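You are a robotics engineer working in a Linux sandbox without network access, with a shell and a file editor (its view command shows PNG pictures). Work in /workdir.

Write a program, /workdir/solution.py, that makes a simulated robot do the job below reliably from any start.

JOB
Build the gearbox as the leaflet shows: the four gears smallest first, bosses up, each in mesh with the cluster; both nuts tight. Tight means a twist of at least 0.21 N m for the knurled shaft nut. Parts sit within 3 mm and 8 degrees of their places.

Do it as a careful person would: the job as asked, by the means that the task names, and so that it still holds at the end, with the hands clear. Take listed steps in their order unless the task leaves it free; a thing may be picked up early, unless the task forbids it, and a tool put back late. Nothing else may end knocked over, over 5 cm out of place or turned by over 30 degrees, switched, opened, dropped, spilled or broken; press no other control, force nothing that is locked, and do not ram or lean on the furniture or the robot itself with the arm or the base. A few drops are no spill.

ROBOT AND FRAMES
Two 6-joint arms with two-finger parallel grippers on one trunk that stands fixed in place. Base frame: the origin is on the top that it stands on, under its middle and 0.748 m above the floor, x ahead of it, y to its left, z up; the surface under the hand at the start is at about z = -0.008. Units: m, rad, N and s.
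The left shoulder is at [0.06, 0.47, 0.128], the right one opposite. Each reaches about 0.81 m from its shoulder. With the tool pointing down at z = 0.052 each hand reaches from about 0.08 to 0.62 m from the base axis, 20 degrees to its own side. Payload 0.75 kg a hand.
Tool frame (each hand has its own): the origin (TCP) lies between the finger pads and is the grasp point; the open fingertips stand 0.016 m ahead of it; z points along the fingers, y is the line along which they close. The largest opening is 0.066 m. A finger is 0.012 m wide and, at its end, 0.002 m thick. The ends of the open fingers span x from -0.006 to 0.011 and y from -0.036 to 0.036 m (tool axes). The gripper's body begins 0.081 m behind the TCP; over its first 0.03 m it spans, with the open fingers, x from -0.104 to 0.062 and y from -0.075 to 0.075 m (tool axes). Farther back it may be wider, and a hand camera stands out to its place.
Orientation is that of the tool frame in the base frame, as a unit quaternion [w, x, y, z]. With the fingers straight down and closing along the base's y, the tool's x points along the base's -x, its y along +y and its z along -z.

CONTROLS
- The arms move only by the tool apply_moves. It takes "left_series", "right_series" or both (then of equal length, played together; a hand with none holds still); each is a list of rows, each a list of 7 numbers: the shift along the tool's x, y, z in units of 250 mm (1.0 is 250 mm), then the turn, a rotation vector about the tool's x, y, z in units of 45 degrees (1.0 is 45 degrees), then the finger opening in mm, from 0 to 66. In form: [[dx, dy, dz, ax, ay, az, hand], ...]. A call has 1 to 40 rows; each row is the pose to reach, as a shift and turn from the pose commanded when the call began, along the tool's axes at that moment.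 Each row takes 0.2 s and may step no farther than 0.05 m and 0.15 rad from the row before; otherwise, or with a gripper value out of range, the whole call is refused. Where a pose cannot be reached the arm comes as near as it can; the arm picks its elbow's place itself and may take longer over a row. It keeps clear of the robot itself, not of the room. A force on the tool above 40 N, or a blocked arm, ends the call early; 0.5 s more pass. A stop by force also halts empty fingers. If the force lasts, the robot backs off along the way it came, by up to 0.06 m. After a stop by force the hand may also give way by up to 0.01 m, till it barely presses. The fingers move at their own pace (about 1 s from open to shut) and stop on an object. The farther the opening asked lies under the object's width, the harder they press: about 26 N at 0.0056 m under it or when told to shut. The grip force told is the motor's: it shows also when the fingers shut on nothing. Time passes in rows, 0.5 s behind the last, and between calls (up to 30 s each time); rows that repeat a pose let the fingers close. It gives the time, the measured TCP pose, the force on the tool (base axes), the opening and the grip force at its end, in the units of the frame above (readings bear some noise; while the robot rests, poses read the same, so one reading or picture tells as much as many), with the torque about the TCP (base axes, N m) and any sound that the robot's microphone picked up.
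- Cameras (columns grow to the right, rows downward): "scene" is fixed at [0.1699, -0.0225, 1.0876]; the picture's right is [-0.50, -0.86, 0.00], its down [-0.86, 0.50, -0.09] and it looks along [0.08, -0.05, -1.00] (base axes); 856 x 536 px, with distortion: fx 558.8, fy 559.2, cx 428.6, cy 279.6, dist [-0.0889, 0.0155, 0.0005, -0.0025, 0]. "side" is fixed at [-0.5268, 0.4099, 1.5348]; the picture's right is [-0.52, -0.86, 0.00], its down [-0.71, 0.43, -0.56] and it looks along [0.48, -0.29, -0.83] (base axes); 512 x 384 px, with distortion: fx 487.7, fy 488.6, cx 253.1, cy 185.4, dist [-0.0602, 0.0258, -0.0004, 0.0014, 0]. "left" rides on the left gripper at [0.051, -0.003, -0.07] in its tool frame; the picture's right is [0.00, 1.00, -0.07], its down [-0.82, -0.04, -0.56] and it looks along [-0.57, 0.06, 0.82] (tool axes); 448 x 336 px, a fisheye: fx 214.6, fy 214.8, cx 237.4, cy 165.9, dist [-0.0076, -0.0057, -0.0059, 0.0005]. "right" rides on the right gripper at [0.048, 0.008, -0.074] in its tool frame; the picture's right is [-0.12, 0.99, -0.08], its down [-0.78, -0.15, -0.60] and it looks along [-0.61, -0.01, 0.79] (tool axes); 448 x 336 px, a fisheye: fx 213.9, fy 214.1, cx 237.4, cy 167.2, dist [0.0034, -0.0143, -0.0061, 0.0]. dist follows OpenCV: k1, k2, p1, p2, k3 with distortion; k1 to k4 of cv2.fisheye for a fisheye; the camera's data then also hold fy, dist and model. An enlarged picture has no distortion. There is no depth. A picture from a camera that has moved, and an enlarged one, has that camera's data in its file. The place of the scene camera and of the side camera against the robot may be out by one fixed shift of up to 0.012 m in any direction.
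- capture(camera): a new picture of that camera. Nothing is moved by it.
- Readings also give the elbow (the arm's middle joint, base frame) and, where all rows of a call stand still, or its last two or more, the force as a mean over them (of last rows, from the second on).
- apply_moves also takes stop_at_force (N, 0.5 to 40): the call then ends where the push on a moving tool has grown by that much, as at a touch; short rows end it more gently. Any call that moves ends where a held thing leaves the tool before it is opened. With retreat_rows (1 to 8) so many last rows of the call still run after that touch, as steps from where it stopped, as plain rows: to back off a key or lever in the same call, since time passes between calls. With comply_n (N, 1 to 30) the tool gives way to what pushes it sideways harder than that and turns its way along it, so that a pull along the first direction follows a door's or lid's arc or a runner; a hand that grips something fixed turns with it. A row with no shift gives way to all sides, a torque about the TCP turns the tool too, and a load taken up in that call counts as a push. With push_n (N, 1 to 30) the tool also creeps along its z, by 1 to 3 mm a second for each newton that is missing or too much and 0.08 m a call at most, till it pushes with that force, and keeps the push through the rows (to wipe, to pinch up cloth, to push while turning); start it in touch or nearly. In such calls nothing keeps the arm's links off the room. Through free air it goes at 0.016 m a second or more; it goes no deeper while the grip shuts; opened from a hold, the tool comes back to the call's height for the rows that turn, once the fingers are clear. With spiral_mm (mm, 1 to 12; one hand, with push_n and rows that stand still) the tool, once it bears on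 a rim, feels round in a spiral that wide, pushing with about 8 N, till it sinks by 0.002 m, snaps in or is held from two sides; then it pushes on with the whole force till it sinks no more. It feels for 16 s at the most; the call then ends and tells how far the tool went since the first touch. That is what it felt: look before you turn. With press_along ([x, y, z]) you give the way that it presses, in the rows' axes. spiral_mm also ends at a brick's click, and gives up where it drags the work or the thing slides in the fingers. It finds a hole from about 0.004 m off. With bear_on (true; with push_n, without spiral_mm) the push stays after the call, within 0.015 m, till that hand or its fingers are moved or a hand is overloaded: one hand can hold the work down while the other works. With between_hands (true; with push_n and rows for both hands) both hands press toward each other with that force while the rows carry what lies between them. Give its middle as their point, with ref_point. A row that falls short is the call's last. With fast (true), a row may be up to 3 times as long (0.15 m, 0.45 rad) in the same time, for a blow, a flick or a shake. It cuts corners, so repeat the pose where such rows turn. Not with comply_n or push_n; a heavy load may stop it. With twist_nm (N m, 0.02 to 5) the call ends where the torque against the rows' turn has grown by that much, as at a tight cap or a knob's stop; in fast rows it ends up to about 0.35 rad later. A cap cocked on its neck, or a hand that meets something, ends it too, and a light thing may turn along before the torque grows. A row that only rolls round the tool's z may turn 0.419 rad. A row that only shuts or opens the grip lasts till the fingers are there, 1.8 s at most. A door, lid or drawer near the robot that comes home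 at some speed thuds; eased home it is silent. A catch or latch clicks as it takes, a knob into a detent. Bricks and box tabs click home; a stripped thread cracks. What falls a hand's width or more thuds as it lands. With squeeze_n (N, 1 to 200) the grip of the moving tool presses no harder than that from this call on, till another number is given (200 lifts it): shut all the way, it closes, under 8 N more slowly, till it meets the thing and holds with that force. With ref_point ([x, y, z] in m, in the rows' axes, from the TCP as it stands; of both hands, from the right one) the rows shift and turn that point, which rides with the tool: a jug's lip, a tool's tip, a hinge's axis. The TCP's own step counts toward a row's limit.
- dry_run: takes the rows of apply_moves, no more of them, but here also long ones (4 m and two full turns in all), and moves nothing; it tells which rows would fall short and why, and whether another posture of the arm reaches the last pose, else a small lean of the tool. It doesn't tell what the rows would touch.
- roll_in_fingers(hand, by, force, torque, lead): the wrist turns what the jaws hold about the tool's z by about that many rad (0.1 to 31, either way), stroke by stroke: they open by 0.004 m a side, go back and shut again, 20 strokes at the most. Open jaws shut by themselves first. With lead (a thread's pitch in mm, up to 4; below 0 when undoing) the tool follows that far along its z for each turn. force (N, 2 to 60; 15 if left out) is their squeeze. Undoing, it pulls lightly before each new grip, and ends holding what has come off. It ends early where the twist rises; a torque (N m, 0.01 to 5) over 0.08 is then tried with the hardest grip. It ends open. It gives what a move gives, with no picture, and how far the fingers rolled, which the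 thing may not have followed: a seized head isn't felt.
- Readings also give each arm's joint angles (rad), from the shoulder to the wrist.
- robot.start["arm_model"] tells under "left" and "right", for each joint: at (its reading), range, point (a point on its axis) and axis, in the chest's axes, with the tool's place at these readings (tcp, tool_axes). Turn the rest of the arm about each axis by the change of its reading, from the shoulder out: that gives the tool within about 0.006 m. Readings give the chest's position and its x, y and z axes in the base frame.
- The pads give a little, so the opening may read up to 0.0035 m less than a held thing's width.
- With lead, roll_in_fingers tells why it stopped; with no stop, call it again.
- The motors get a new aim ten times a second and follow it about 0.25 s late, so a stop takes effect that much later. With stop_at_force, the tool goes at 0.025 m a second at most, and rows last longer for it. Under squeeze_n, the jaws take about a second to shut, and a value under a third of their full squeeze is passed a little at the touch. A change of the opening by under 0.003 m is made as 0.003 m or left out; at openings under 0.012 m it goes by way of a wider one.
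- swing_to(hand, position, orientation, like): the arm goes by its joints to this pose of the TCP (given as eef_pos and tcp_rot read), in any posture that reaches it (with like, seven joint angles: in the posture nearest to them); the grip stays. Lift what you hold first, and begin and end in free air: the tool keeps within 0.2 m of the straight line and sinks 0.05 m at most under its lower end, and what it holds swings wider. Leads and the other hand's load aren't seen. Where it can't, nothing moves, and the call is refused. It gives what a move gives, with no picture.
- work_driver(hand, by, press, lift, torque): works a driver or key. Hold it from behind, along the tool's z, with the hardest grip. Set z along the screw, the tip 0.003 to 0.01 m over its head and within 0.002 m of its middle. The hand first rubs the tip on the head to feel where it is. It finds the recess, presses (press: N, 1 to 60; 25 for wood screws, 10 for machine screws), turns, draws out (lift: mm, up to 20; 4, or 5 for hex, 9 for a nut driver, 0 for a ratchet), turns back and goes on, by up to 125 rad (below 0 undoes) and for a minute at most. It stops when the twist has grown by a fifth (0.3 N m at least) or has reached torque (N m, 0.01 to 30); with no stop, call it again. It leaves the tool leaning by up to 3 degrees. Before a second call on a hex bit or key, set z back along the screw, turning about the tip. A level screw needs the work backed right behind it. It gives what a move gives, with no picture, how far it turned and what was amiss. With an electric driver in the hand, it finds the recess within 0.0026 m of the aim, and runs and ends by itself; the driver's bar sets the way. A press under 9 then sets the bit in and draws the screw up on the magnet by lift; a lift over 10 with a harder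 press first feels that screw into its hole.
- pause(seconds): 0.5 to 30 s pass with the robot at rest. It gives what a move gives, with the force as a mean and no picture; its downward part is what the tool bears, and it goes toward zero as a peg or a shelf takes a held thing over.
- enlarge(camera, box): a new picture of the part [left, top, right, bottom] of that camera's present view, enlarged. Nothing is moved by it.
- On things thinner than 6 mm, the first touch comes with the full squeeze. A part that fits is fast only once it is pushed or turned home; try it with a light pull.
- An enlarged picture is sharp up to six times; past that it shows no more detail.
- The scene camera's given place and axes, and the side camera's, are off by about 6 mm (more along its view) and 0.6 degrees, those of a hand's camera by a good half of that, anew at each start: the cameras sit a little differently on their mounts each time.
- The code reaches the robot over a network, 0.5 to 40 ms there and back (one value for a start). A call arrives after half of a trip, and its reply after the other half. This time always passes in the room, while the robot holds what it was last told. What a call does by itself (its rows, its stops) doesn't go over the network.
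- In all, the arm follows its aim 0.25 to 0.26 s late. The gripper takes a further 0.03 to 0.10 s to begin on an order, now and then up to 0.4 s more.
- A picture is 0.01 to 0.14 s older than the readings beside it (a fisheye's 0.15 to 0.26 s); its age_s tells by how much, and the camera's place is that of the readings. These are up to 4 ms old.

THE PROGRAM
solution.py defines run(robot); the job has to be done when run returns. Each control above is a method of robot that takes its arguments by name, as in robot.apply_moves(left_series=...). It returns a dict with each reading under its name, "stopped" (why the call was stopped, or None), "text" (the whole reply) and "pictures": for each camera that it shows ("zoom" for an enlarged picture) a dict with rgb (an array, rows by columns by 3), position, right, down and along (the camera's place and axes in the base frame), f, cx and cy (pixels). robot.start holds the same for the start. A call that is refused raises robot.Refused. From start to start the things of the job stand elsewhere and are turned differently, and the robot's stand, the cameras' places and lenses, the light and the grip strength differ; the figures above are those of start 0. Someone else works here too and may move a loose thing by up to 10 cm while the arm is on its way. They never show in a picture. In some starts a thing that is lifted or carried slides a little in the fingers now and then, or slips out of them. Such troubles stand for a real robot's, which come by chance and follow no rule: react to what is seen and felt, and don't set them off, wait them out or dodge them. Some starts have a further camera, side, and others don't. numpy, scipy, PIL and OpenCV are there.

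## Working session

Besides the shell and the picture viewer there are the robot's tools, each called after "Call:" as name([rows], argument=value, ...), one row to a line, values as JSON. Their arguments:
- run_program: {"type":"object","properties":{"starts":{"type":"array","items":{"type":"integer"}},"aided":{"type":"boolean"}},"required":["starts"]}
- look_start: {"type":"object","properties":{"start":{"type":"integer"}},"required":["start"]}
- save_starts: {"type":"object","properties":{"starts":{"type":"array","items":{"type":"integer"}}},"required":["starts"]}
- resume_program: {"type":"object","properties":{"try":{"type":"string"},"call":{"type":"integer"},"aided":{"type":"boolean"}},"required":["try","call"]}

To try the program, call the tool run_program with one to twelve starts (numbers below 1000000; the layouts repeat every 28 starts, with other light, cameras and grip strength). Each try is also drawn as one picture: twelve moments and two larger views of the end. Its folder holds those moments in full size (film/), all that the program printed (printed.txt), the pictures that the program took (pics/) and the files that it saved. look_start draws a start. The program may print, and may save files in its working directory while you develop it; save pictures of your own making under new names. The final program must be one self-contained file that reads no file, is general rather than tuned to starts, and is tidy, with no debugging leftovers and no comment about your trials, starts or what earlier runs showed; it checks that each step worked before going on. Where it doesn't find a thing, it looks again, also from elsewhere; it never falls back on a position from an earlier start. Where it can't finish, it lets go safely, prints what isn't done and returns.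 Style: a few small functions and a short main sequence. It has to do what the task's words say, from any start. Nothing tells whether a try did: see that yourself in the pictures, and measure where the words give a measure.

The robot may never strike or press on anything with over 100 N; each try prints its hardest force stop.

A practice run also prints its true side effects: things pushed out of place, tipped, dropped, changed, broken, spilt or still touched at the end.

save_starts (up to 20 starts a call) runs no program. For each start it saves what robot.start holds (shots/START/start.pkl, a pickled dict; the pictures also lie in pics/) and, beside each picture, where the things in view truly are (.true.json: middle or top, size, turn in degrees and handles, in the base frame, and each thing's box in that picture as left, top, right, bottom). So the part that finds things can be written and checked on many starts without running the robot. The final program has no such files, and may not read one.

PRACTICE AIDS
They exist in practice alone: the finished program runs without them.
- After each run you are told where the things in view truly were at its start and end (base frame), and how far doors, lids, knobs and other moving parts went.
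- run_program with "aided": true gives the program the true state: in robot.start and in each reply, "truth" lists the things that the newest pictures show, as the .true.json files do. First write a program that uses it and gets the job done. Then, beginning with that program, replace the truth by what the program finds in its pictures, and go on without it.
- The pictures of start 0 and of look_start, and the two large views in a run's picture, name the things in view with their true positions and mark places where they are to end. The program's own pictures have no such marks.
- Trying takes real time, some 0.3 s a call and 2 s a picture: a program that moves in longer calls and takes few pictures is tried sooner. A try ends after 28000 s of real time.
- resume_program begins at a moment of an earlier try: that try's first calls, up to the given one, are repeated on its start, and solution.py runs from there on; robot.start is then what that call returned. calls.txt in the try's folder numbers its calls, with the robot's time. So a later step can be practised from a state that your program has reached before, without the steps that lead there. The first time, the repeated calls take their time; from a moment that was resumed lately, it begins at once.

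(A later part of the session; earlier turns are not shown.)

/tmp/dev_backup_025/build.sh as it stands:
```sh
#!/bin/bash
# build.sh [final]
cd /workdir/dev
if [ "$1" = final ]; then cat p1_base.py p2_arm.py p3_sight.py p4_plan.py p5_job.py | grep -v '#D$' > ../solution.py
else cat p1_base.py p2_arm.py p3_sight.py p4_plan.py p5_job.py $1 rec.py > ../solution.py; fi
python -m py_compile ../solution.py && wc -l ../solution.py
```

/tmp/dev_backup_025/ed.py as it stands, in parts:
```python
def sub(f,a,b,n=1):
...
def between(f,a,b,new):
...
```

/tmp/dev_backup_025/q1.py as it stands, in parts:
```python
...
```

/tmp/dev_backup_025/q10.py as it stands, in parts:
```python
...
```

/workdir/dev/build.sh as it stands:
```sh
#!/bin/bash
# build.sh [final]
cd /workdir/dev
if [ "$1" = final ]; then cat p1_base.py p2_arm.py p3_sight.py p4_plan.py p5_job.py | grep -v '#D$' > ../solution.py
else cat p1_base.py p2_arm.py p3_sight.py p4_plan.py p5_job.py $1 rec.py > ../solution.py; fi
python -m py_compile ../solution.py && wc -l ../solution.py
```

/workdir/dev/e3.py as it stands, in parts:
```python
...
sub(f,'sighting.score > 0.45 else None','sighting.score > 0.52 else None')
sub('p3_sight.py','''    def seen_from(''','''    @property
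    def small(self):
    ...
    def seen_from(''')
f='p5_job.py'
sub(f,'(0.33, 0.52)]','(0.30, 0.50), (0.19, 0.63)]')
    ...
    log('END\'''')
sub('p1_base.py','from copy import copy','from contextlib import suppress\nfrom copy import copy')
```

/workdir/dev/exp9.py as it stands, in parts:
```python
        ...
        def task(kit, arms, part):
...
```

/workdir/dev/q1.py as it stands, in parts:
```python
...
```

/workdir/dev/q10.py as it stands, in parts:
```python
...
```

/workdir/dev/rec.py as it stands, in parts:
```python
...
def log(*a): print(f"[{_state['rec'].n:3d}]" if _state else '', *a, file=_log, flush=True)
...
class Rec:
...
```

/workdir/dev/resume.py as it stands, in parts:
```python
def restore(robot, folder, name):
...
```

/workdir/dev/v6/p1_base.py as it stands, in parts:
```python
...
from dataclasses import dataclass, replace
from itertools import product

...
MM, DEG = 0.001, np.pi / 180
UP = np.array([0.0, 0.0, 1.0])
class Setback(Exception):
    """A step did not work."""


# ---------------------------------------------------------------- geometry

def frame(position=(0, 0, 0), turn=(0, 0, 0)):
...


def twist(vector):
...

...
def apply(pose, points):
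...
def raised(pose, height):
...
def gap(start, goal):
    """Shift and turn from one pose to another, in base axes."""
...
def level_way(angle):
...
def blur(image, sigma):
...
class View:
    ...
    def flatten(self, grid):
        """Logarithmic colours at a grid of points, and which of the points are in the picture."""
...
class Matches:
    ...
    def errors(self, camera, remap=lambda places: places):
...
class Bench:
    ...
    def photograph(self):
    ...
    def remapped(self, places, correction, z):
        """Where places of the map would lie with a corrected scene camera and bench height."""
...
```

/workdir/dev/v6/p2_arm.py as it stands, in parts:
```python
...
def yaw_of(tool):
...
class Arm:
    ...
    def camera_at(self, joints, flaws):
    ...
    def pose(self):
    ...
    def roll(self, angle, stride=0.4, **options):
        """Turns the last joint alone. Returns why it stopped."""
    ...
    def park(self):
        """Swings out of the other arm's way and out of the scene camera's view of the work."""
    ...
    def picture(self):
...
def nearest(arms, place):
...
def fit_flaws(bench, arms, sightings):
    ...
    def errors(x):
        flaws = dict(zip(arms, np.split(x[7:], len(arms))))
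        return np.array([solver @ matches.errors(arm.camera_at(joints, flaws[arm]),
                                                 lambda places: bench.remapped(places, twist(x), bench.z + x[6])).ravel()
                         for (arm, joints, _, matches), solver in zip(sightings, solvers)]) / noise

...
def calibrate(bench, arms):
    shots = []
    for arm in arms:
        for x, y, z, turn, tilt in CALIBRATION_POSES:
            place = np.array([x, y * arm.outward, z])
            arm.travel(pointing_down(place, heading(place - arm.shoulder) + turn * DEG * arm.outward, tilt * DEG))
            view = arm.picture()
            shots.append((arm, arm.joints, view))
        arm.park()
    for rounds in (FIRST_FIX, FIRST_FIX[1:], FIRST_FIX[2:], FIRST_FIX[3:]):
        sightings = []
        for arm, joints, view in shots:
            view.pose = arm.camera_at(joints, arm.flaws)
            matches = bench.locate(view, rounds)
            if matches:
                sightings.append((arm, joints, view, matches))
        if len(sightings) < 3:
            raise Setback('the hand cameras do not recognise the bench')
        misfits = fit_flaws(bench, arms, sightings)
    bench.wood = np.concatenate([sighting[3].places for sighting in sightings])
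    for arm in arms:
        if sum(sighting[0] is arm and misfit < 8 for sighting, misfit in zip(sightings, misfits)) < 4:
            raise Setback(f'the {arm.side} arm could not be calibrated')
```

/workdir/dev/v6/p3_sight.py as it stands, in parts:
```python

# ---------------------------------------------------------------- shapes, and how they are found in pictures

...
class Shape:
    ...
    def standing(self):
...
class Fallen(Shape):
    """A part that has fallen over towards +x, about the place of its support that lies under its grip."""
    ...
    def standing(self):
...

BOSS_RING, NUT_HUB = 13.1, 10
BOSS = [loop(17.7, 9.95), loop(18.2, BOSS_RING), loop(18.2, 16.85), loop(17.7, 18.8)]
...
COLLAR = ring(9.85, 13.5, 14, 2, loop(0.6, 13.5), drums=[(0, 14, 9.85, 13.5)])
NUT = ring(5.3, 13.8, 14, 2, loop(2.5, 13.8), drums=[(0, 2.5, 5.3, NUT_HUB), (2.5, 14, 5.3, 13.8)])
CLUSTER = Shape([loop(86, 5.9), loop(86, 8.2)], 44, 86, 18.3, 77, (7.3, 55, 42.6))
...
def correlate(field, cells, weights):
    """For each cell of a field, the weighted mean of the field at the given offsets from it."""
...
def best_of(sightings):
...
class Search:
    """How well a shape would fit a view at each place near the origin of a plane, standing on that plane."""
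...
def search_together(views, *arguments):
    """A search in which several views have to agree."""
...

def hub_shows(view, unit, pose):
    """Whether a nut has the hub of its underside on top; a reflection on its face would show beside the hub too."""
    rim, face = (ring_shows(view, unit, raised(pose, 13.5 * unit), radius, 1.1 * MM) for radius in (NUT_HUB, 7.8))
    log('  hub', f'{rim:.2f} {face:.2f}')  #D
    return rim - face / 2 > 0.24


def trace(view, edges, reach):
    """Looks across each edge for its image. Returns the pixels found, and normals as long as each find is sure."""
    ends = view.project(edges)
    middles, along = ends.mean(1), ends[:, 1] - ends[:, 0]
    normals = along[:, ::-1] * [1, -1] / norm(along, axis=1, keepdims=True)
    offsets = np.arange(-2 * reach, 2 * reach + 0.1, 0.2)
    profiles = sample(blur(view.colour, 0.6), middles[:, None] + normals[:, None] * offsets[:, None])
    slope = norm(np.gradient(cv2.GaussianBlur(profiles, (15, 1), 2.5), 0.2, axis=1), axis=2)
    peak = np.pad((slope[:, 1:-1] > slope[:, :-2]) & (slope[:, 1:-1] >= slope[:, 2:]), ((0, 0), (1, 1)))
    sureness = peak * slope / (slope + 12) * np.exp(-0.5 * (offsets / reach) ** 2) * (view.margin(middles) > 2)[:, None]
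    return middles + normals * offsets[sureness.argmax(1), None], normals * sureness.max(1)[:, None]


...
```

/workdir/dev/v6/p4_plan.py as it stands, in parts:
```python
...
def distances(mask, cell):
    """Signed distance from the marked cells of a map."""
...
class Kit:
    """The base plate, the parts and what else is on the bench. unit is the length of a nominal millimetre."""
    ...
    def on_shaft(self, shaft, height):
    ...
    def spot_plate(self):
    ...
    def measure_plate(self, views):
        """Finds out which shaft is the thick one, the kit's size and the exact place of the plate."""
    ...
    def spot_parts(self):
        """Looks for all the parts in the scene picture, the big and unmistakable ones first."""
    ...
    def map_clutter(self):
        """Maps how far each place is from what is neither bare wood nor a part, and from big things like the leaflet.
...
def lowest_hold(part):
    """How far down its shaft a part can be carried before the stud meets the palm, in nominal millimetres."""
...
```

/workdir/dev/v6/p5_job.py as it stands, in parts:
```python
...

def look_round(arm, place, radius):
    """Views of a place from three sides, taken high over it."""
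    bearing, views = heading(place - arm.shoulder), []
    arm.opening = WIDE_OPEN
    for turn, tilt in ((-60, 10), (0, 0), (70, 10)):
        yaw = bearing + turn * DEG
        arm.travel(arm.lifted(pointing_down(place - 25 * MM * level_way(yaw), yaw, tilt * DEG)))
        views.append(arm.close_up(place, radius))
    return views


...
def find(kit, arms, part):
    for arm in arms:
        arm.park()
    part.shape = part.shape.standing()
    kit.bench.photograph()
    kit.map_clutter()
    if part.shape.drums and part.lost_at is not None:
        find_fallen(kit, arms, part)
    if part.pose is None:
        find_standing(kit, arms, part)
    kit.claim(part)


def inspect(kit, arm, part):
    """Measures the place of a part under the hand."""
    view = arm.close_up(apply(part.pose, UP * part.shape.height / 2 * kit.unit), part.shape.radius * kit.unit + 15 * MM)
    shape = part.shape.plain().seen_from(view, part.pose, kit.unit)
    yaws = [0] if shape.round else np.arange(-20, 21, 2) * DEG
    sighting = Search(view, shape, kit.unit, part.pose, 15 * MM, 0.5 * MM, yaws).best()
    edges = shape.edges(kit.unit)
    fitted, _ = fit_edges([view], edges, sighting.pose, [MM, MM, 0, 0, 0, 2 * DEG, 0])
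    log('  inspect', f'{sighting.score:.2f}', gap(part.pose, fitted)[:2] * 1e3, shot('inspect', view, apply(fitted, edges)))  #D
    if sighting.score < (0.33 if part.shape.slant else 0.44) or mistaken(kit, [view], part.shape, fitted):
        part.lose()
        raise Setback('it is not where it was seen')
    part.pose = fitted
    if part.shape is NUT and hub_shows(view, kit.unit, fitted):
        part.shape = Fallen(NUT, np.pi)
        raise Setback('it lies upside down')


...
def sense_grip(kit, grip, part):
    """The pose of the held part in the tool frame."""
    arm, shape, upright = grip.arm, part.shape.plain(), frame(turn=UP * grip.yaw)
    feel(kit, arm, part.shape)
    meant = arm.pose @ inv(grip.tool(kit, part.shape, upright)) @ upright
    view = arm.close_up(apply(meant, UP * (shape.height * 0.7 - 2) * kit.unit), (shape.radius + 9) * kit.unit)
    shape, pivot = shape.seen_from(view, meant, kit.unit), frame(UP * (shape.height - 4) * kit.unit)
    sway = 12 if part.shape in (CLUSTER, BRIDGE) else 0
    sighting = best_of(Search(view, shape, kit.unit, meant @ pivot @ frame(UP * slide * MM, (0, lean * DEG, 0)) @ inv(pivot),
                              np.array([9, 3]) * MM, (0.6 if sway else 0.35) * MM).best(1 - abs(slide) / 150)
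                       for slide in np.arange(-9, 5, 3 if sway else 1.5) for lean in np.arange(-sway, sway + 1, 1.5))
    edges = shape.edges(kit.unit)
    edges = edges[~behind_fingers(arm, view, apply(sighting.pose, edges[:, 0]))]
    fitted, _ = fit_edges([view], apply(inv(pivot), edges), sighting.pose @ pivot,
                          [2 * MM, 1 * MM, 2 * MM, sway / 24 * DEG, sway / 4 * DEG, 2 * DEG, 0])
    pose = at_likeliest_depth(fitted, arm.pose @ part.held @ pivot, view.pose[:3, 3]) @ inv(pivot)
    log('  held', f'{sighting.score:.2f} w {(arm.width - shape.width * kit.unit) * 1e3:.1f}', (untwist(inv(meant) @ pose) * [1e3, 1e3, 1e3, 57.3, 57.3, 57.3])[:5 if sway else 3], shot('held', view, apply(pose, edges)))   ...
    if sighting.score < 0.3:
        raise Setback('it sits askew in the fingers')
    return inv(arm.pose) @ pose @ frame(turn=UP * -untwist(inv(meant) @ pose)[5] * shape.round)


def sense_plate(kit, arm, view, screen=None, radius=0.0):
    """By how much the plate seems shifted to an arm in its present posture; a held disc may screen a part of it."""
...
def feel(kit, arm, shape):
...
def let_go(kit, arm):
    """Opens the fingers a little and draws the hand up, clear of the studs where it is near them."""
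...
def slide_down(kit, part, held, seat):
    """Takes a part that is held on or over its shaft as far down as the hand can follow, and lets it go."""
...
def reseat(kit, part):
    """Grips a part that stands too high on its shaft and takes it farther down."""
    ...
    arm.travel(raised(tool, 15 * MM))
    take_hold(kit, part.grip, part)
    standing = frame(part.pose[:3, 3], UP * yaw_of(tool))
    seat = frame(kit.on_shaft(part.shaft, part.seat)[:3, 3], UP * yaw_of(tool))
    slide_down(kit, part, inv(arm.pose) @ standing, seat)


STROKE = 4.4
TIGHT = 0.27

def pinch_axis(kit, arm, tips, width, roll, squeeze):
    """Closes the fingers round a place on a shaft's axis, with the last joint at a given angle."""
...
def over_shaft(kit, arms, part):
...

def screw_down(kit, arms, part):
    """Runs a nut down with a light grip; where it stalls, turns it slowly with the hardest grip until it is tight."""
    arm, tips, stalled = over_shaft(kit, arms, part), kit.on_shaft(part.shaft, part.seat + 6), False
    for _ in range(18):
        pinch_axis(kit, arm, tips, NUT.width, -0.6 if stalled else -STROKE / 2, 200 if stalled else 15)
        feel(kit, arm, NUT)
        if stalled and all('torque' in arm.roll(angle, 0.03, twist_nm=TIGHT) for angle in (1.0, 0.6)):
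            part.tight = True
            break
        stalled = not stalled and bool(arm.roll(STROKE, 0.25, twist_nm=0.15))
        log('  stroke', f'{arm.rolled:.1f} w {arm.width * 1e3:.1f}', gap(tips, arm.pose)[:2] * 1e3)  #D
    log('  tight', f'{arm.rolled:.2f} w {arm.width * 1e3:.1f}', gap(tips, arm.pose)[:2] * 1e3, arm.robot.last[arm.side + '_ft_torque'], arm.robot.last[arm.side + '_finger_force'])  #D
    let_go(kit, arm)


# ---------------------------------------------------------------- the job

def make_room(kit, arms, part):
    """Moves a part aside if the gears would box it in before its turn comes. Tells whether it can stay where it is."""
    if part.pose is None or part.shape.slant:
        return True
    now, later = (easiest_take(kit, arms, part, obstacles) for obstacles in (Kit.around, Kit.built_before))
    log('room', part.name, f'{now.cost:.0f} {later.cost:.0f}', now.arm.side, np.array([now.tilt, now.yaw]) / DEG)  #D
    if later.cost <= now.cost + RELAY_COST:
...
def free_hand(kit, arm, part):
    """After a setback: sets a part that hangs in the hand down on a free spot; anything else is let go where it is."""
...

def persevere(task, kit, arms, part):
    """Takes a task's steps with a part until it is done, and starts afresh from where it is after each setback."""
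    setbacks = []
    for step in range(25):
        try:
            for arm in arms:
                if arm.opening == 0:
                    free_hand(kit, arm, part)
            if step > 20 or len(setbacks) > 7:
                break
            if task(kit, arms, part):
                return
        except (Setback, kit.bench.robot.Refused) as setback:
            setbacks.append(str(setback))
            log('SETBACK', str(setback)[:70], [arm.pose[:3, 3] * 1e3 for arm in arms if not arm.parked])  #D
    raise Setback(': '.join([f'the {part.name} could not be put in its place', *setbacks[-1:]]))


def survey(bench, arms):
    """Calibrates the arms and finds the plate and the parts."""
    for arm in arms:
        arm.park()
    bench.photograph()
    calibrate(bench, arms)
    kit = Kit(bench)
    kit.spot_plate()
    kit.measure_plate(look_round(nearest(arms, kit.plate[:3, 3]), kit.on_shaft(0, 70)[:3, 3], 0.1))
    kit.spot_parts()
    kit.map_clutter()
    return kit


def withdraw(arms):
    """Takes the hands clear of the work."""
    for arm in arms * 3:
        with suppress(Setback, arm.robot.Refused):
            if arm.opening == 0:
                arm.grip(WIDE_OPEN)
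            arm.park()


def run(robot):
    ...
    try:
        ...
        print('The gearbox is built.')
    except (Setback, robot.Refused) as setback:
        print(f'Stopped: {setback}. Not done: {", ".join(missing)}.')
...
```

```bash
cd /workdir/dev && python - <<'E'
from ed import *
between('p3_sight.py','def hub_shows','def trace','''def hub_contrast(view, unit, pose):
    """How sharp a line runs all round a nut's upper face: the edge of the hub that belongs underneath."""
    spokes = np.array([np.outer(np.arange(7, 11.6, 0.1), level_way(angle * DEG)) for angle in range(0, 360, 2)])
    grey = view.flatten(apply(pose, (spokes + UP * 13.5) * unit))[0].mean(2)
    return np.median(abs(blur(grey, 1.5) - blur(grey, 4))[:, 4:-4].max(1))


''')
sub('p5_job.py','''def inspect(kit, arm, part):''','''def check_side(kit, view, part, pose, contrast):
    if part.shape is NUT: log('  hub', f'{hub_contrast(view, kit.unit, pose):.3f}')  #D
    if part.shape is NUT and hub_contrast(view, kit.unit, pose) > contrast:
        part.shape = Fallen(NUT, np.pi)
        raise Setback('it is upside down')


def inspect(kit, arm, part):''')
sub('p5_job.py','''    if part.shape is NUT and hub_shows(view, kit.unit, fitted):
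        part.shape = Fallen(NUT, np.pi)
        raise Setback('it lies upside down')
''','''    check_side(kit, view, part, fitted, 0.12)
''')
sub('p5_job.py','''        raise Setback('it sits askew in the fingers')
''','''        raise Setback('it sits askew in the fingers')
    check_side(kit, view, part, fitted @ inv(pivot), 0.08)
''')
sub('p3_sight.py','BOSS_RING, NUT_HUB = 13.1, 10','BOSS_RING = 13.1')
sub('p3_sight.py','5.3, NUT_HUB)','5.3, 10)')
sub('p5_job.py','''    standing = frame(part.pose[:3, 3], UP * yaw_of(tool))
    seat = frame(kit.on_shaft(part.shaft, part.seat)[:3, 3], UP * yaw_of(tool))
    slide_down(kit, part, inv(arm.pose) @ standing, seat)
''','''    seat = frame(kit.on_shaft(part.shaft, part.seat)[:3, 3], UP * yaw_of(tool))
    height = max(gap(seat, part.pose)[2], (lowest_hold(part) - part.seat) * kit.unit + 3 * MM)
    slide_down(kit, part, inv(arm.pose) @ raised(seat, height), seat)
''')
sub('p5_job.py','TIGHT = 0.27','TIGHT = 0.21')
between('p5_job.py','def screw_down','# ------------------------------------------------','''def screw_down(kit, arms, part):
    """Runs a nut down with a light grip; where it stalls, turns it slowly with the hardest grip until it is tight.

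    The twist aimed at has a margin, which shrinks each time the fingers slip before they reach it.
    """
    arm, tips = over_shaft(kit, arms, part), kit.on_shaft(part.shaft, part.seat + 6)
    stalled, margin = False, 0.06
    for _ in range(24):
        pinch_axis(kit, arm, tips, NUT.width, -0.6 if stalled else -STROKE / 2, 200 if stalled else 15)
        feel(kit, arm, NUT)
        if not stalled:
            stalled = bool(arm.roll(STROKE, 0.25, twist_nm=0.15))
        elif all('torque' in arm.roll(angle, 0.03, twist_nm=TIGHT + margin) for angle in (1.0, 0.6)):
            part.tight = True
            break
        else:
            stalled, margin = False, 0.8 * margin
        log('  stroke', f'{arm.rolled:.1f} w {arm.width * 1e3:.1f}', gap(tips, arm.pose)[:2] * 1e3)  #D
    log('  tight', f'{arm.rolled:.2f} w {arm.width * 1e3:.1f}', gap(tips, arm.pose)[:2] * 1e3, arm.robot.last[arm.side + '_ft_torque'], arm.robot.last[arm.side + '_finger_force'])  #D
    let_go(kit, arm)


''')
E
python undef.py | grep -v "unused local"; cat resume.py; cat exp14.py
```

```text
unused globals {'run'}

def restore(robot, folder, name):
    import pickle
    from PIL import Image
    folder = '/workdir/runs/' + folder
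    first = pickle.load(open(folder + '/calls.pkl', 'rb'))[3]
    for c, p in first['pictures'].items():
        p['rgb'] = np.array(Image.open(f'{folder}/pics/000_{c}.png').convert('RGB'))
    now, robot.start = robot.start, first
    f = open(folder + '/state.pkl', 'rb')
    while True:
        n, nm, K, B, P, A = pickle.load(f)
        if nm == name: break
    bench = Bench(robot); bench.__dict__.update(B)
    arms = [Arm(robot, side, bench) for side in ('left', 'right')]
    arms[0].other, arms[1].other = arms[::-1]
    bench.colour = None; kit = Kit(bench); kit.__dict__.update(K); kit.spots = level_grid(bench.LOW, bench.HIGH, bench.z, MM)[::3, ::3]
    for p, d in zip(kit.parts, P): p.__dict__.update({k: v for k, v in d.items() if k in ('pose', 'tight')})
    now = robot.pause(seconds=0.5)
    for a, d in zip(arms, A):
        a.__dict__.update(d); a.note(now); a.opening = 0 if now[f'{a.side}_finger_force'] > 5 else a.width
        a.parked = abs(a.pose[1, 3]) > 0.65
    return kit, arms


def run(robot):
    robot = Rec(robot)
    bench = Bench(robot)
    arms = left, right = Arm(robot, 'left', bench), Arm(robot, 'right', bench)
    left.other, right.other = right, left
    import pickle
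    out = []
    for arm, place, tilt in ((left, (0.26, -0.07, 0.14), 20), (right, (0.27, -0.12, 0.14), 0), (left, (0.27, 0.0, 0.2), 10)):
        bearing = heading(place - arm.shoulder); b = level_way(bearing); T = np.array([b, np.cross(UP, b), UP])
        goal = pointing_down(place, bearing, tilt * DEG); up = raised(goal, 8 * MM)
        arm.travel(raised(goal, 14 * MM))
        for rep in range(18):
            mode = rep % 3
            arm.move(frame(level_way(rep * 2.4) * 10 * MM) @ raised(goal, 30 * MM), raised(goal, 14 * MM))
            M = []
            for attempt in range(5):
                if attempt == 0: arm.move(goal, stride=0.01)
                elif mode == 0: arm.move(up); arm.move(goal, stride=0.01)
                elif mode == 1: arm.move(up, up, goal, stride=0.01)
                else: arm.move(up, up, goal, stride=0.003)
                M.append(T @ gap(goal, arm.pose)[:3] * 1e3)
            p = arm.pose; arm.move(raised(p, -14 * MM), stride=(0.003, 0.008)[rep % 2], touching=True)
            out.append((arm.side, tilt, mode, rep % 2, np.array(M), T @ gap(raised(p, -14 * MM), arm.pose)[:3] * 1e3))
    pickle.dump(out, open('out.pkl', 'wb'))
```

```bash
cd /workdir/dev && cat > exp15.py <<'E'


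def run(robot):
    robot = Rec(robot)
    kit, arms = restore(robot, '040_start69', 'second nut')
    for arm in arms: arm.park()
    kit.bench.photograph(); kit.first_colour = kit.bench.colour; kit.map_clutter()
    part = kit.parts[-1]
    part.pose = frame((0.2126, -0.4792, kit.bench.z))
    for p in kit.parts[:-1]: p.threaded = True
    kit.map_clutter()
    persevere(advance, kit, arms, part)
    withdraw(arms)
E
./build.sh "resume.py exp15.py"; grep "=====" ../runs/040_start74/log.txt | tail -2
```

```text
1789 ../solution.py
[434] ===== first nut 669.8
[552] ===== second nut 902.9
```

Call:
resume_program(try="040_start69", call=1123, aided=true)

```text
start 69: the program ran to its end; ended at 1899 s after 322 calls; force stops 0; side effects: none; picture: runs/041_start69/film.png
truly, at the start (base frame, m): bronze washer middle [0.221, 0.214, 0.036], turned -85.0 degrees; spacer collar middle [0.374, -0.138, 0.006], turned 49.0 degrees; black shim middle [0.225, 0.165, 0.036], turned -85.0 degrees; stepped gear cluster middle [0.361, 0.176, 0.041], turned -108.0 degrees; smallest gear middle [0.079, 0.176, 0.008], turned -5.0 degrees; small gear middle [0.094, -0.281, 0.008], turned 174.0 degrees; large gear middle [0.207, -0.36, 0.008], turned 39.0 degrees; largest gear middle [0.339, -0.501, 0.008], turned 74.0 degrees; bearing bridge middle [0.131, 0.0, 0.005], turned -122.0 degrees; knurled shaft nut middle [0.248, -0.496, 0.006], turned 25.0 degrees; knurled shaft nut middle [0.185, -0.224, 0.006], turned -99.0 degrees; leaflet middle [0.587, -0.118, 0.133], turned -91.0 degrees; knurled tower cap middle [0.252, 0.301, 0.015], turned -127.0 degrees; throttle slide middle [0.337, 0.346, 0.04], turned -60.0 degrees; red choke plunger middle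 [0.331, 0.398, 0.036], turned -85.0 degrees; orange air filter middle [0.203, 0.384, 0.024], turned -87.0 degrees
truly, at the end (base frame, m): bronze washer middle [0.262, -0.099, 0.022], turned -83.0 degrees; spacer collar middle [0.267, -0.157, 0.027], turned 64.0 degrees; black shim middle [0.267, -0.158, 0.106], turned -104.0 degrees; stepped gear cluster middle [0.262, -0.099, 0.065], turned -124.0 degrees; smallest gear middle [0.266, -0.158, 0.043], turned -34.0 degrees; small gear middle [0.267, -0.157, 0.06], turned 152.0 degrees; large gear middle [0.267, -0.158, 0.078], turned 70.0 degrees; largest gear middle [0.267, -0.157, 0.095], turned 144.0 degrees; bearing bridge middle [0.264, -0.128, 0.113], turned -86.0 degrees; knurled shaft nut middle [0.262, -0.099, 0.126], turned -26.0 degrees; knurled shaft nut middle [0.267, -0.158, 0.126], turned 178.0 degrees; red fibre gasket middle [0.178, 0.913, 0.026], turned -85.0 degrees; float chamber lid middle [0.241, 0.828, 0.006], turned -85.0 degrees; blue fuel union middle [0.304, 0.857, 0.005], turned 125.0 degrees; slide spring middle [0.279, 0.533, 0.011], turned -37.0 degrees; brass main jet middle [0.323, 0.502, 0.03], turned -85.0 degrees
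```

```bash
cd /workdir/dev && grep -E "hub|SETBACK|upright|fallen|tight|seat|plan|\.\. " ../runs/041_start69/log.txt | cut -c1-170; python - <<'E'
import cv2,glob,numpy as np
fs=sorted(glob.glob('/workdir/runs/041_start69/ov/*_inspect.jpg')+glob.glob('/workdir/runs/041_start69/ov/*_held.jpg')+glob.glob('/workdir/runs/041_start69/ov/*_seat.jpg'))
cv2.imwrite('/tmp/a.png',np.hstack([cv2.resize(cv2.imread(f),(200,200)) for f in fs[:10]]))
E
cat > exp16.py <<'E'


def run(robot):
    robot = Rec(robot)
    kit, arms = restore(robot, '040_start74', 'first nut')
    for arm in arms: arm.park()
    for p in kit.parts[:-2]: p.threaded = True
    kit.bench.photograph(); kit.first_colour = kit.bench.colour; kit.map_clutter()
    for part in kit.parts[-2:]:
        persevere(advance, kit, arms, part)
    withdraw(arms)
E
./build.sh "resume.py exp16.py"
```

```text
[112] plan second nut 14 (14 0) right [ 0.   0.  -3.4 61.1] None
[115]   hub 0.047
[123]   hub 0.212
[123] SETBACK it is upside down [array([267.4, -98.8, 175.5])]
[129] upright 13 right [-35.  103.1  75. ]
[162]   fallen 0.68 0 [ 110.6 -215.1    3.4] ['', '', '']
[171] plan second nut 1 (1 0) right [ 0.   0.  78.8 61.1] None
[174]   hub 0.260
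[174] SETBACK it is upside down [array([ 111. , -214.1,   66. ])]
[174] upright 15 right [ 40.  108.6 -75. ]
[206]   fallen 0.42 90 [  89.5 -168.5    3.4] ['', '', '']
[206] upright 24 right [ 20.  84. -55.]
[238]   fallen 0.75 0 [ 109.1 -140.9    3.4] ['', '', '']
[247] plan second nut 1 (1 0) right [ 0.   0.  81.5 61.1] None
[250]   hub 0.007
[258]   hub 0.012
[270]   seat 0.70 [-0.3  0.2  8.8]
[309]    .. apply_moves {'stopped': 'stopped in row 12 (right hand): the torque grew by the amount asked; the commanded pose is now the measured one'}
[313]    .. apply_moves {'stopped': 'stopped in row 9 (right hand): the torque grew by the amount asked; the commanded pose is now the measured one'}
[314]    .. apply_moves {'stopped': 'stopped in row 4 (right hand): the torque grew by the amount asked; the commanded pose is now the measured one'}
[314]   tight -0.35 w 24.5 [ 0.2 -0.6] [0.33, 0.0, -0.04] 28.2
[321]   seat 0.70 [-0.3  0.2  0.6]
1787 ../solution.py
```

View /tmp/a.png

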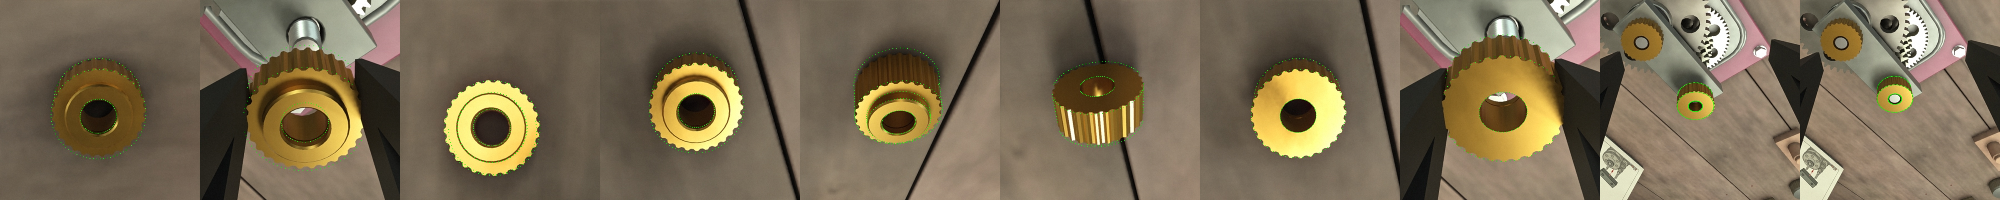

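Call:
resume_program(try="040_start74", call=434, aided=true)

```text
start 74: the program ran to its end; ended at 1288 s after 305 calls; force stops 0; side effects: none; picture: runs/042_start74/film.png
truly, at the start (base frame, m): bronze washer middle [0.297, 0.31, 0.03], turned -95.0 degrees; spacer collar middle [0.141, -0.023, 0.001], turned -175.0 degrees; black shim middle [0.293, 0.264, 0.03], turned -95.0 degrees; stepped gear cluster middle [0.136, 0.101, 0.035], turned 154.0 degrees; smallest gear middle [0.303, -0.371, 0.003], turned 94.0 degrees; small gear middle [0.408, 0.275, 0.003], turned -166.0 degrees; large gear middle [0.085, -0.217, 0.003], turned -77.0 degrees; largest gear middle [0.345, -0.254, 0.003], turned 110.0 degrees; bearing bridge middle [0.353, 0.185, 0.001], turned -139.0 degrees; knurled shaft nut middle [0.192, -0.01, 0.002], turned -179.0 degrees; knurled shaft nut middle [0.168, -0.175, 0.002], turned 148.0 degrees; leaflet middle [0.584, -0.033, 0.127], turned -102.0 degrees; throttle slide middle [0.434, 0.421, 0.036], turned -70.0 degrees; knurled tower cap middle [0.37, 0.431, 0.011], turned -112.0 degrees; orange air filter middle [0.285, 0.476, 0.02], turned -70.0 degrees; red choke plunger middle [0.437, 0.474, 0.032], turned -95.0 degrees
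truly, at the end (base frame, m): bronze washer middle [0.284, -0.005, 0.017], turned -74.0 degrees; spacer collar middle [0.278, -0.061, 0.022], turned -178.0 degrees; black shim middle [0.279, -0.061, 0.096], turned -90.0 degrees; stepped gear cluster middle [0.283, -0.005, 0.058], turned 173.0 degrees; smallest gear middle [0.279, -0.061, 0.037], turned 138.0 degrees; small gear middle [0.279, -0.061, 0.053], turned 133.0 degrees; large gear middle [0.278, -0.061, 0.07], turned -96.0 degrees; largest gear middle [0.279, -0.061, 0.086], turned 135.0 degrees; bearing bridge middle [0.281, -0.034, 0.103], turned 84.0 degrees; knurled shaft nut middle [0.278, -0.061, 0.115], turned 69.0 degrees; knurled shaft nut middle [0.283, -0.006, 0.115], turned 87.0 degrees; orange air filter middle [0.285, 0.476, 0.02], turned -70.0 degrees
```

```bash
cd /workdir/dev && python q10.py 042_start74 | tail -1 | tr '|' '\n'; grep -E "hub|SETBACK|tight|  seat" ../runs/042_start74/log.txt | cut -c1-120
```

```text
74 128r 0.98rad T0.05>0.32 w23.6>23.8 F21 NO 
 138r 0.14rad T0.01>0.03 w23.4>23.4 F20 stop 
 139r 0.02rad T0.03>0.03 w23.4>23.6 F21 stop 
 280r 0.81rad T-0.02>-0.07 w24.9>24.7 F21 stop 
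 281r 0.58rad T-0.07>0.25 w24.7>22.2 F22 NO 
 296r 0.64rad T0.03>-0.03 w24.5>23.4 F21 stop 
 297r 0.01rad T-0.03>-0.01 w23.4>23.4 F21 stop
[ 14]   hub 0.006
[ 28]   hub 0.007
[ 39]   hub 0.012
[ 55]   seat 0.60 [-0.2  0.1  9.4]
[139]   tight -0.44 w 23.6 [-0.  -0.2] [0.38, -0.1, 0.03] 20.7
[146]   seat 0.65 [-0.4  0.3 -0.4]
[149]   hub 0.009
[157]   hub 0.012
[193] SETBACK it catches on its shaft [array([283.7,  -5.8, 139.4])]
[202]   hub 0.006
[210]   hub 0.016
[226]   seat 0.69 [-0.4  0.3  9.7]
[297]   tight 0.04 w 23.4 [0.4 0.6] [-0.41, 0.09, -0.01] 21.0
[304]   seat 0.72 [-0.5  0.3 -0.3]
```

```bash
cd /workdir/dev && python - <<'E'
from ed import *
between('p5_job.py','def persevere','def withdraw','''def persevere(task, kit, arms, part):
    """Takes a task's steps with a part until it is done, and starts afresh from where it is after each setback."""
    setbacks = []
    for step in range(34):
        try:
            for arm in arms:
                if arm.opening == 0:
                    free_hand(kit, arm, part)
            if step >= 30 or len(setbacks) >= 10:
                break
            if task(kit, arms, part):
                return
        except (*TROUBLES, kit.bench.robot.Refused) as setback:
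            setbacks.append(str(setback))
            log('SETBACK', repr(setback)[8:80], [arm.pose[:3, 3] * 1e3 for arm in arms if not arm.parked])  #D
            if not isinstance(setback, (Setback, kit.bench.robot.Refused)): log('SETBACK', __import__('traceback').format_exc())  #D
    raise Setback(': '.join([f'the {part.name} could not be put in its place', *setbacks[-1:]]))


def find_plate(kit, arms):
    """Spots the plate in the scene picture and measures it with the nearer hand; failing that, anew with the other."""
    for choose in (min, max):
        kit.spot_plate()
        arm = choose(arms, key=lambda arm: norm(arm.shoulder - kit.plate[:3, 3]))
        with suppress(Setback):
            return kit.measure_plate(look_round(arm, kit.on_shaft(0, 70)[:3, 3], 0.1))
        take_overview(kit.bench, arms)
    raise Setback('the base plate is not to be seen')


def survey(bench, arms):
    """Calibrates the arms and finds the plate and the parts."""
    take_overview(bench, arms)
    calibrate(bench, arms)
    kit = Kit(bench)
    find_plate(kit, arms)
    kit.spot_parts()
    kit.map_clutter()
    return kit


''')
sub('p5_job.py','''    for arm in arms:
        arm.park()
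    part.shape = part.shape.standing()
    kit.bench.photograph()
''','''    part.shape = part.shape.standing()
    take_overview(kit.bench, arms)
''')
sub('p5_job.py','''def look_round(''','''def take_overview(bench, arms):
    for arm in arms:
        arm.park()
    bench.photograph()


def look_round(''')
sub('p5_job.py','except (Setback, robot.Refused) as setback','except (*TROUBLES, robot.Refused) as setback')
sub('p1_base.py','''    """A step did not work."""
''','''    """A step did not work."""


TROUBLES = Setback, ValueError, cv2.error  # a fit or a search that breaks down counts as a setback too
''')
E
awk 'length>120 && !/#D$/ {print FILENAME":"FNR": "$0}' p[1-5]_*.py
```

```text
p2_arm.py:136:         slack is how far each joint's command leads it, in units of what friction holds back; only a touch takes it past 1.
p2_arm.py:309:                                                  lambda places: bench.remapped(places, twist(x), bench.z + x[6])).ravel()
p3_sight.py:177:                 middles, normals = ends.mean(1), -np.exp(2j * np.angle(ends[:, 1] - ends[:, 0])) * len(ends) / len(edges)
p3_sight.py:189:         return correlate(stripes, cells, np.cos(count * angles)) + 1j * correlate(stripes, cells, np.sin(count * angles))
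p4_plan.py:126:         count, stretches = cv2.connectedComponents(np.uint8(distances((steps | ~self.bench.seen)[every], cell) > 7 * MM))
p5_job.py:77:         best = best_of(search_together(views, shape, kit.unit, support @ frame(turn=UP * yaw) @ frame(-shape.middle * MM),
p5_job.py:146:         hidden |= (0 < share) & (share < 1.05) & (back > max(0, 2 * depth - 12 * MM)) & (abs(x - 3 * MM) < 6 * MM + back / 4)
p5_job.py:151:     """A pose moved along the line of sight, to the middle one of the depths told by its size, height and level place."""
p5_job.py:165:     sighting = best_of(Search(view, shape, kit.unit, meant @ pivot @ frame(UP * slide * MM, (0, lean * DEG, 0)) @ inv(pivot),
p5_job.py:367:     shift = sense_plate(kit, arm, arm.picture(), apply(arm.pose @ held, UP * 5 * MM), (part.shape.radius + 4) * kit.unit)
```

```bash
cd /workdir/dev && python - <<'E'
from ed import *
between('p5_job.py','def find_plate','def survey','''def find_plate(kit, arms):
    """Spots the plate in the scene picture and measures it with the nearer hand; failing that, anew with the other."""
    for again in (False, True):
        kit.spot_plate()
        arm = nearest(arms, kit.plate[:3, 3])
        with suppress(Setback):
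            kit.measure_plate(look_round(arm.other if again else arm, kit.on_shaft(0, 70)[:3, 3], 0.1))
            return
        take_overview(kit.bench, arms)
    raise Setback('the base plate is not to be seen')


''')
sub('p2_arm.py',"slack is how far each joint's command leads it, in units of what friction holds back; only a touch takes it past 1.","Slack is how far a joint's command leads it, in units of what friction holds back; only a touch takes it past 1.")
sub('p2_arm.py','''        flaws = dict(zip(arms, np.split(x[7:], len(arms))))
        return np.array([solver @ matches.errors(arm.camera_at(joints, flaws[arm]),
                                                 lambda places: bench.remapped(places, twist(x), bench.z + x[6])).ravel()
''','''        flaws = dict(zip(arms, np.split(x[7:], len(arms))))
        remap = partial(bench.remapped, correction=twist(x), z=bench.z + x[6])
        return np.array([solver @ matches.errors(arm.camera_at(joints, flaws[arm]), remap).ravel()
''')
sub('p1_base.py','from itertools','from functools import partial\nfrom itertools')
sub('p3_sight.py','''                middles, normals = ends.mean(1), -np.exp(2j * np.angle(ends[:, 1] - ends[:, 0])) * len(ends) / len(edges)
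                cells = np.c_[middles.real, middles.imag]
''','''                normals = -np.exp(2j * np.angle(ends[:, 1] - ends[:, 0])) * len(ends) / len(edges)
                cells = np.c_[ends.real.mean(1), ends.imag.mean(1)]
''')
sub('p3_sight.py','''        return correlate(stripes, cells, np.cos(count * angles)) + 1j * correlate(stripes, cells, np.sin(count * angles))
''','''        wave = np.exp(1j * count * angles)
        return correlate(stripes, cells, wave.real) + 1j * correlate(stripes, cells, wave.imag)
''')
sub('p4_plan.py','''        count, stretches = cv2.connectedComponents(np.uint8(distances((steps | ~self.bench.seen)[every], cell) > 7 * MM))
''','''        even = distances((steps | ~self.bench.seen)[every], cell) > 7 * MM
        count, stretches = cv2.connectedComponents(np.uint8(even))
''')
sub('p5_job.py','''        best = best_of(search_together(views, shape, kit.unit, support @ frame(turn=UP * yaw) @ frame(-shape.middle * MM),
                                       18 * MM, 0.7 * MM).best()
                       for shape, support, yaw in product(shapes, supports, np.arange(0, 360, 8) * DEG))
''','''        planes = [support @ frame(turn=UP * yaw * DEG) for support, yaw in product(supports, range(0, 360, 8))]
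        best = best_of(search_together(views, shape, kit.unit, plane @ frame(-shape.middle * MM), 18 * MM, 0.7 * MM)
                       .best() for shape, plane in product(shapes, planes))
''')
sub('p5_job.py','''        hidden |= (0 < share) & (share < 1.05) & (back > max(0, 2 * depth - 12 * MM)) & (abs(x - 3 * MM) < 6 * MM + back / 4)
''','''        in_finger = (back > max(0, 2 * depth - 12 * MM)) & (abs(x - 3 * MM) < 6 * MM + back / 4)
        hidden |= in_finger & (0 < share) & (share < 1.05)
''')
sub('p5_job.py','to the middle one of the depths told by','to the median of the depths told by')
sub('p5_job.py','''    sighting = best_of(Search(view, shape, kit.unit, meant @ pivot @ frame(UP * slide * MM, (0, lean * DEG, 0)) @ inv(pivot),
                              np.array([9, 3]) * MM, (0.6 if sway else 0.35) * MM).best(1 - abs(slide) / 150)
                       for slide in np.arange(-9, 5, 3 if sway else 1.5) for lean in np.arange(-sway, sway + 1, 1.5))
''','''    guesses = [(meant @ pivot @ frame(UP * slide * MM, (0, lean * DEG, 0)) @ inv(pivot), 1 - abs(slide) / 150)
               for slide in np.arange(-9, 5, 3 if sway else 1.5) for lean in np.arange(-sway, sway + 1, 1.5)]
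    sighting = best_of(Search(view, shape, kit.unit, guess, np.array([9, 3]) * MM, (0.6 if sway else 0.35) * MM)
                       .best(weight) for guess, weight in guesses)
''')
sub('p5_job.py','''    shift = sense_plate(kit, arm, arm.picture(), apply(arm.pose @ held, UP * 5 * MM), (part.shape.radius + 4) * kit.unit)
''','''    view = arm.picture()
    shift = sense_plate(kit, arm, view, apply(arm.pose @ held, UP * 5 * MM), (part.shape.radius + 4) * kit.unit)
''')
E
awk 'length>120 && !/#D$/ {print FILENAME":"FNR": "$0}' p[1-5]_*.py; ./build.sh; python undef.py | grep -v "unused local"; mkdir -p v7; cp p[1-5]_*.py v7/
```

```text
1776 ../solution.py
unused globals {'run'}
```

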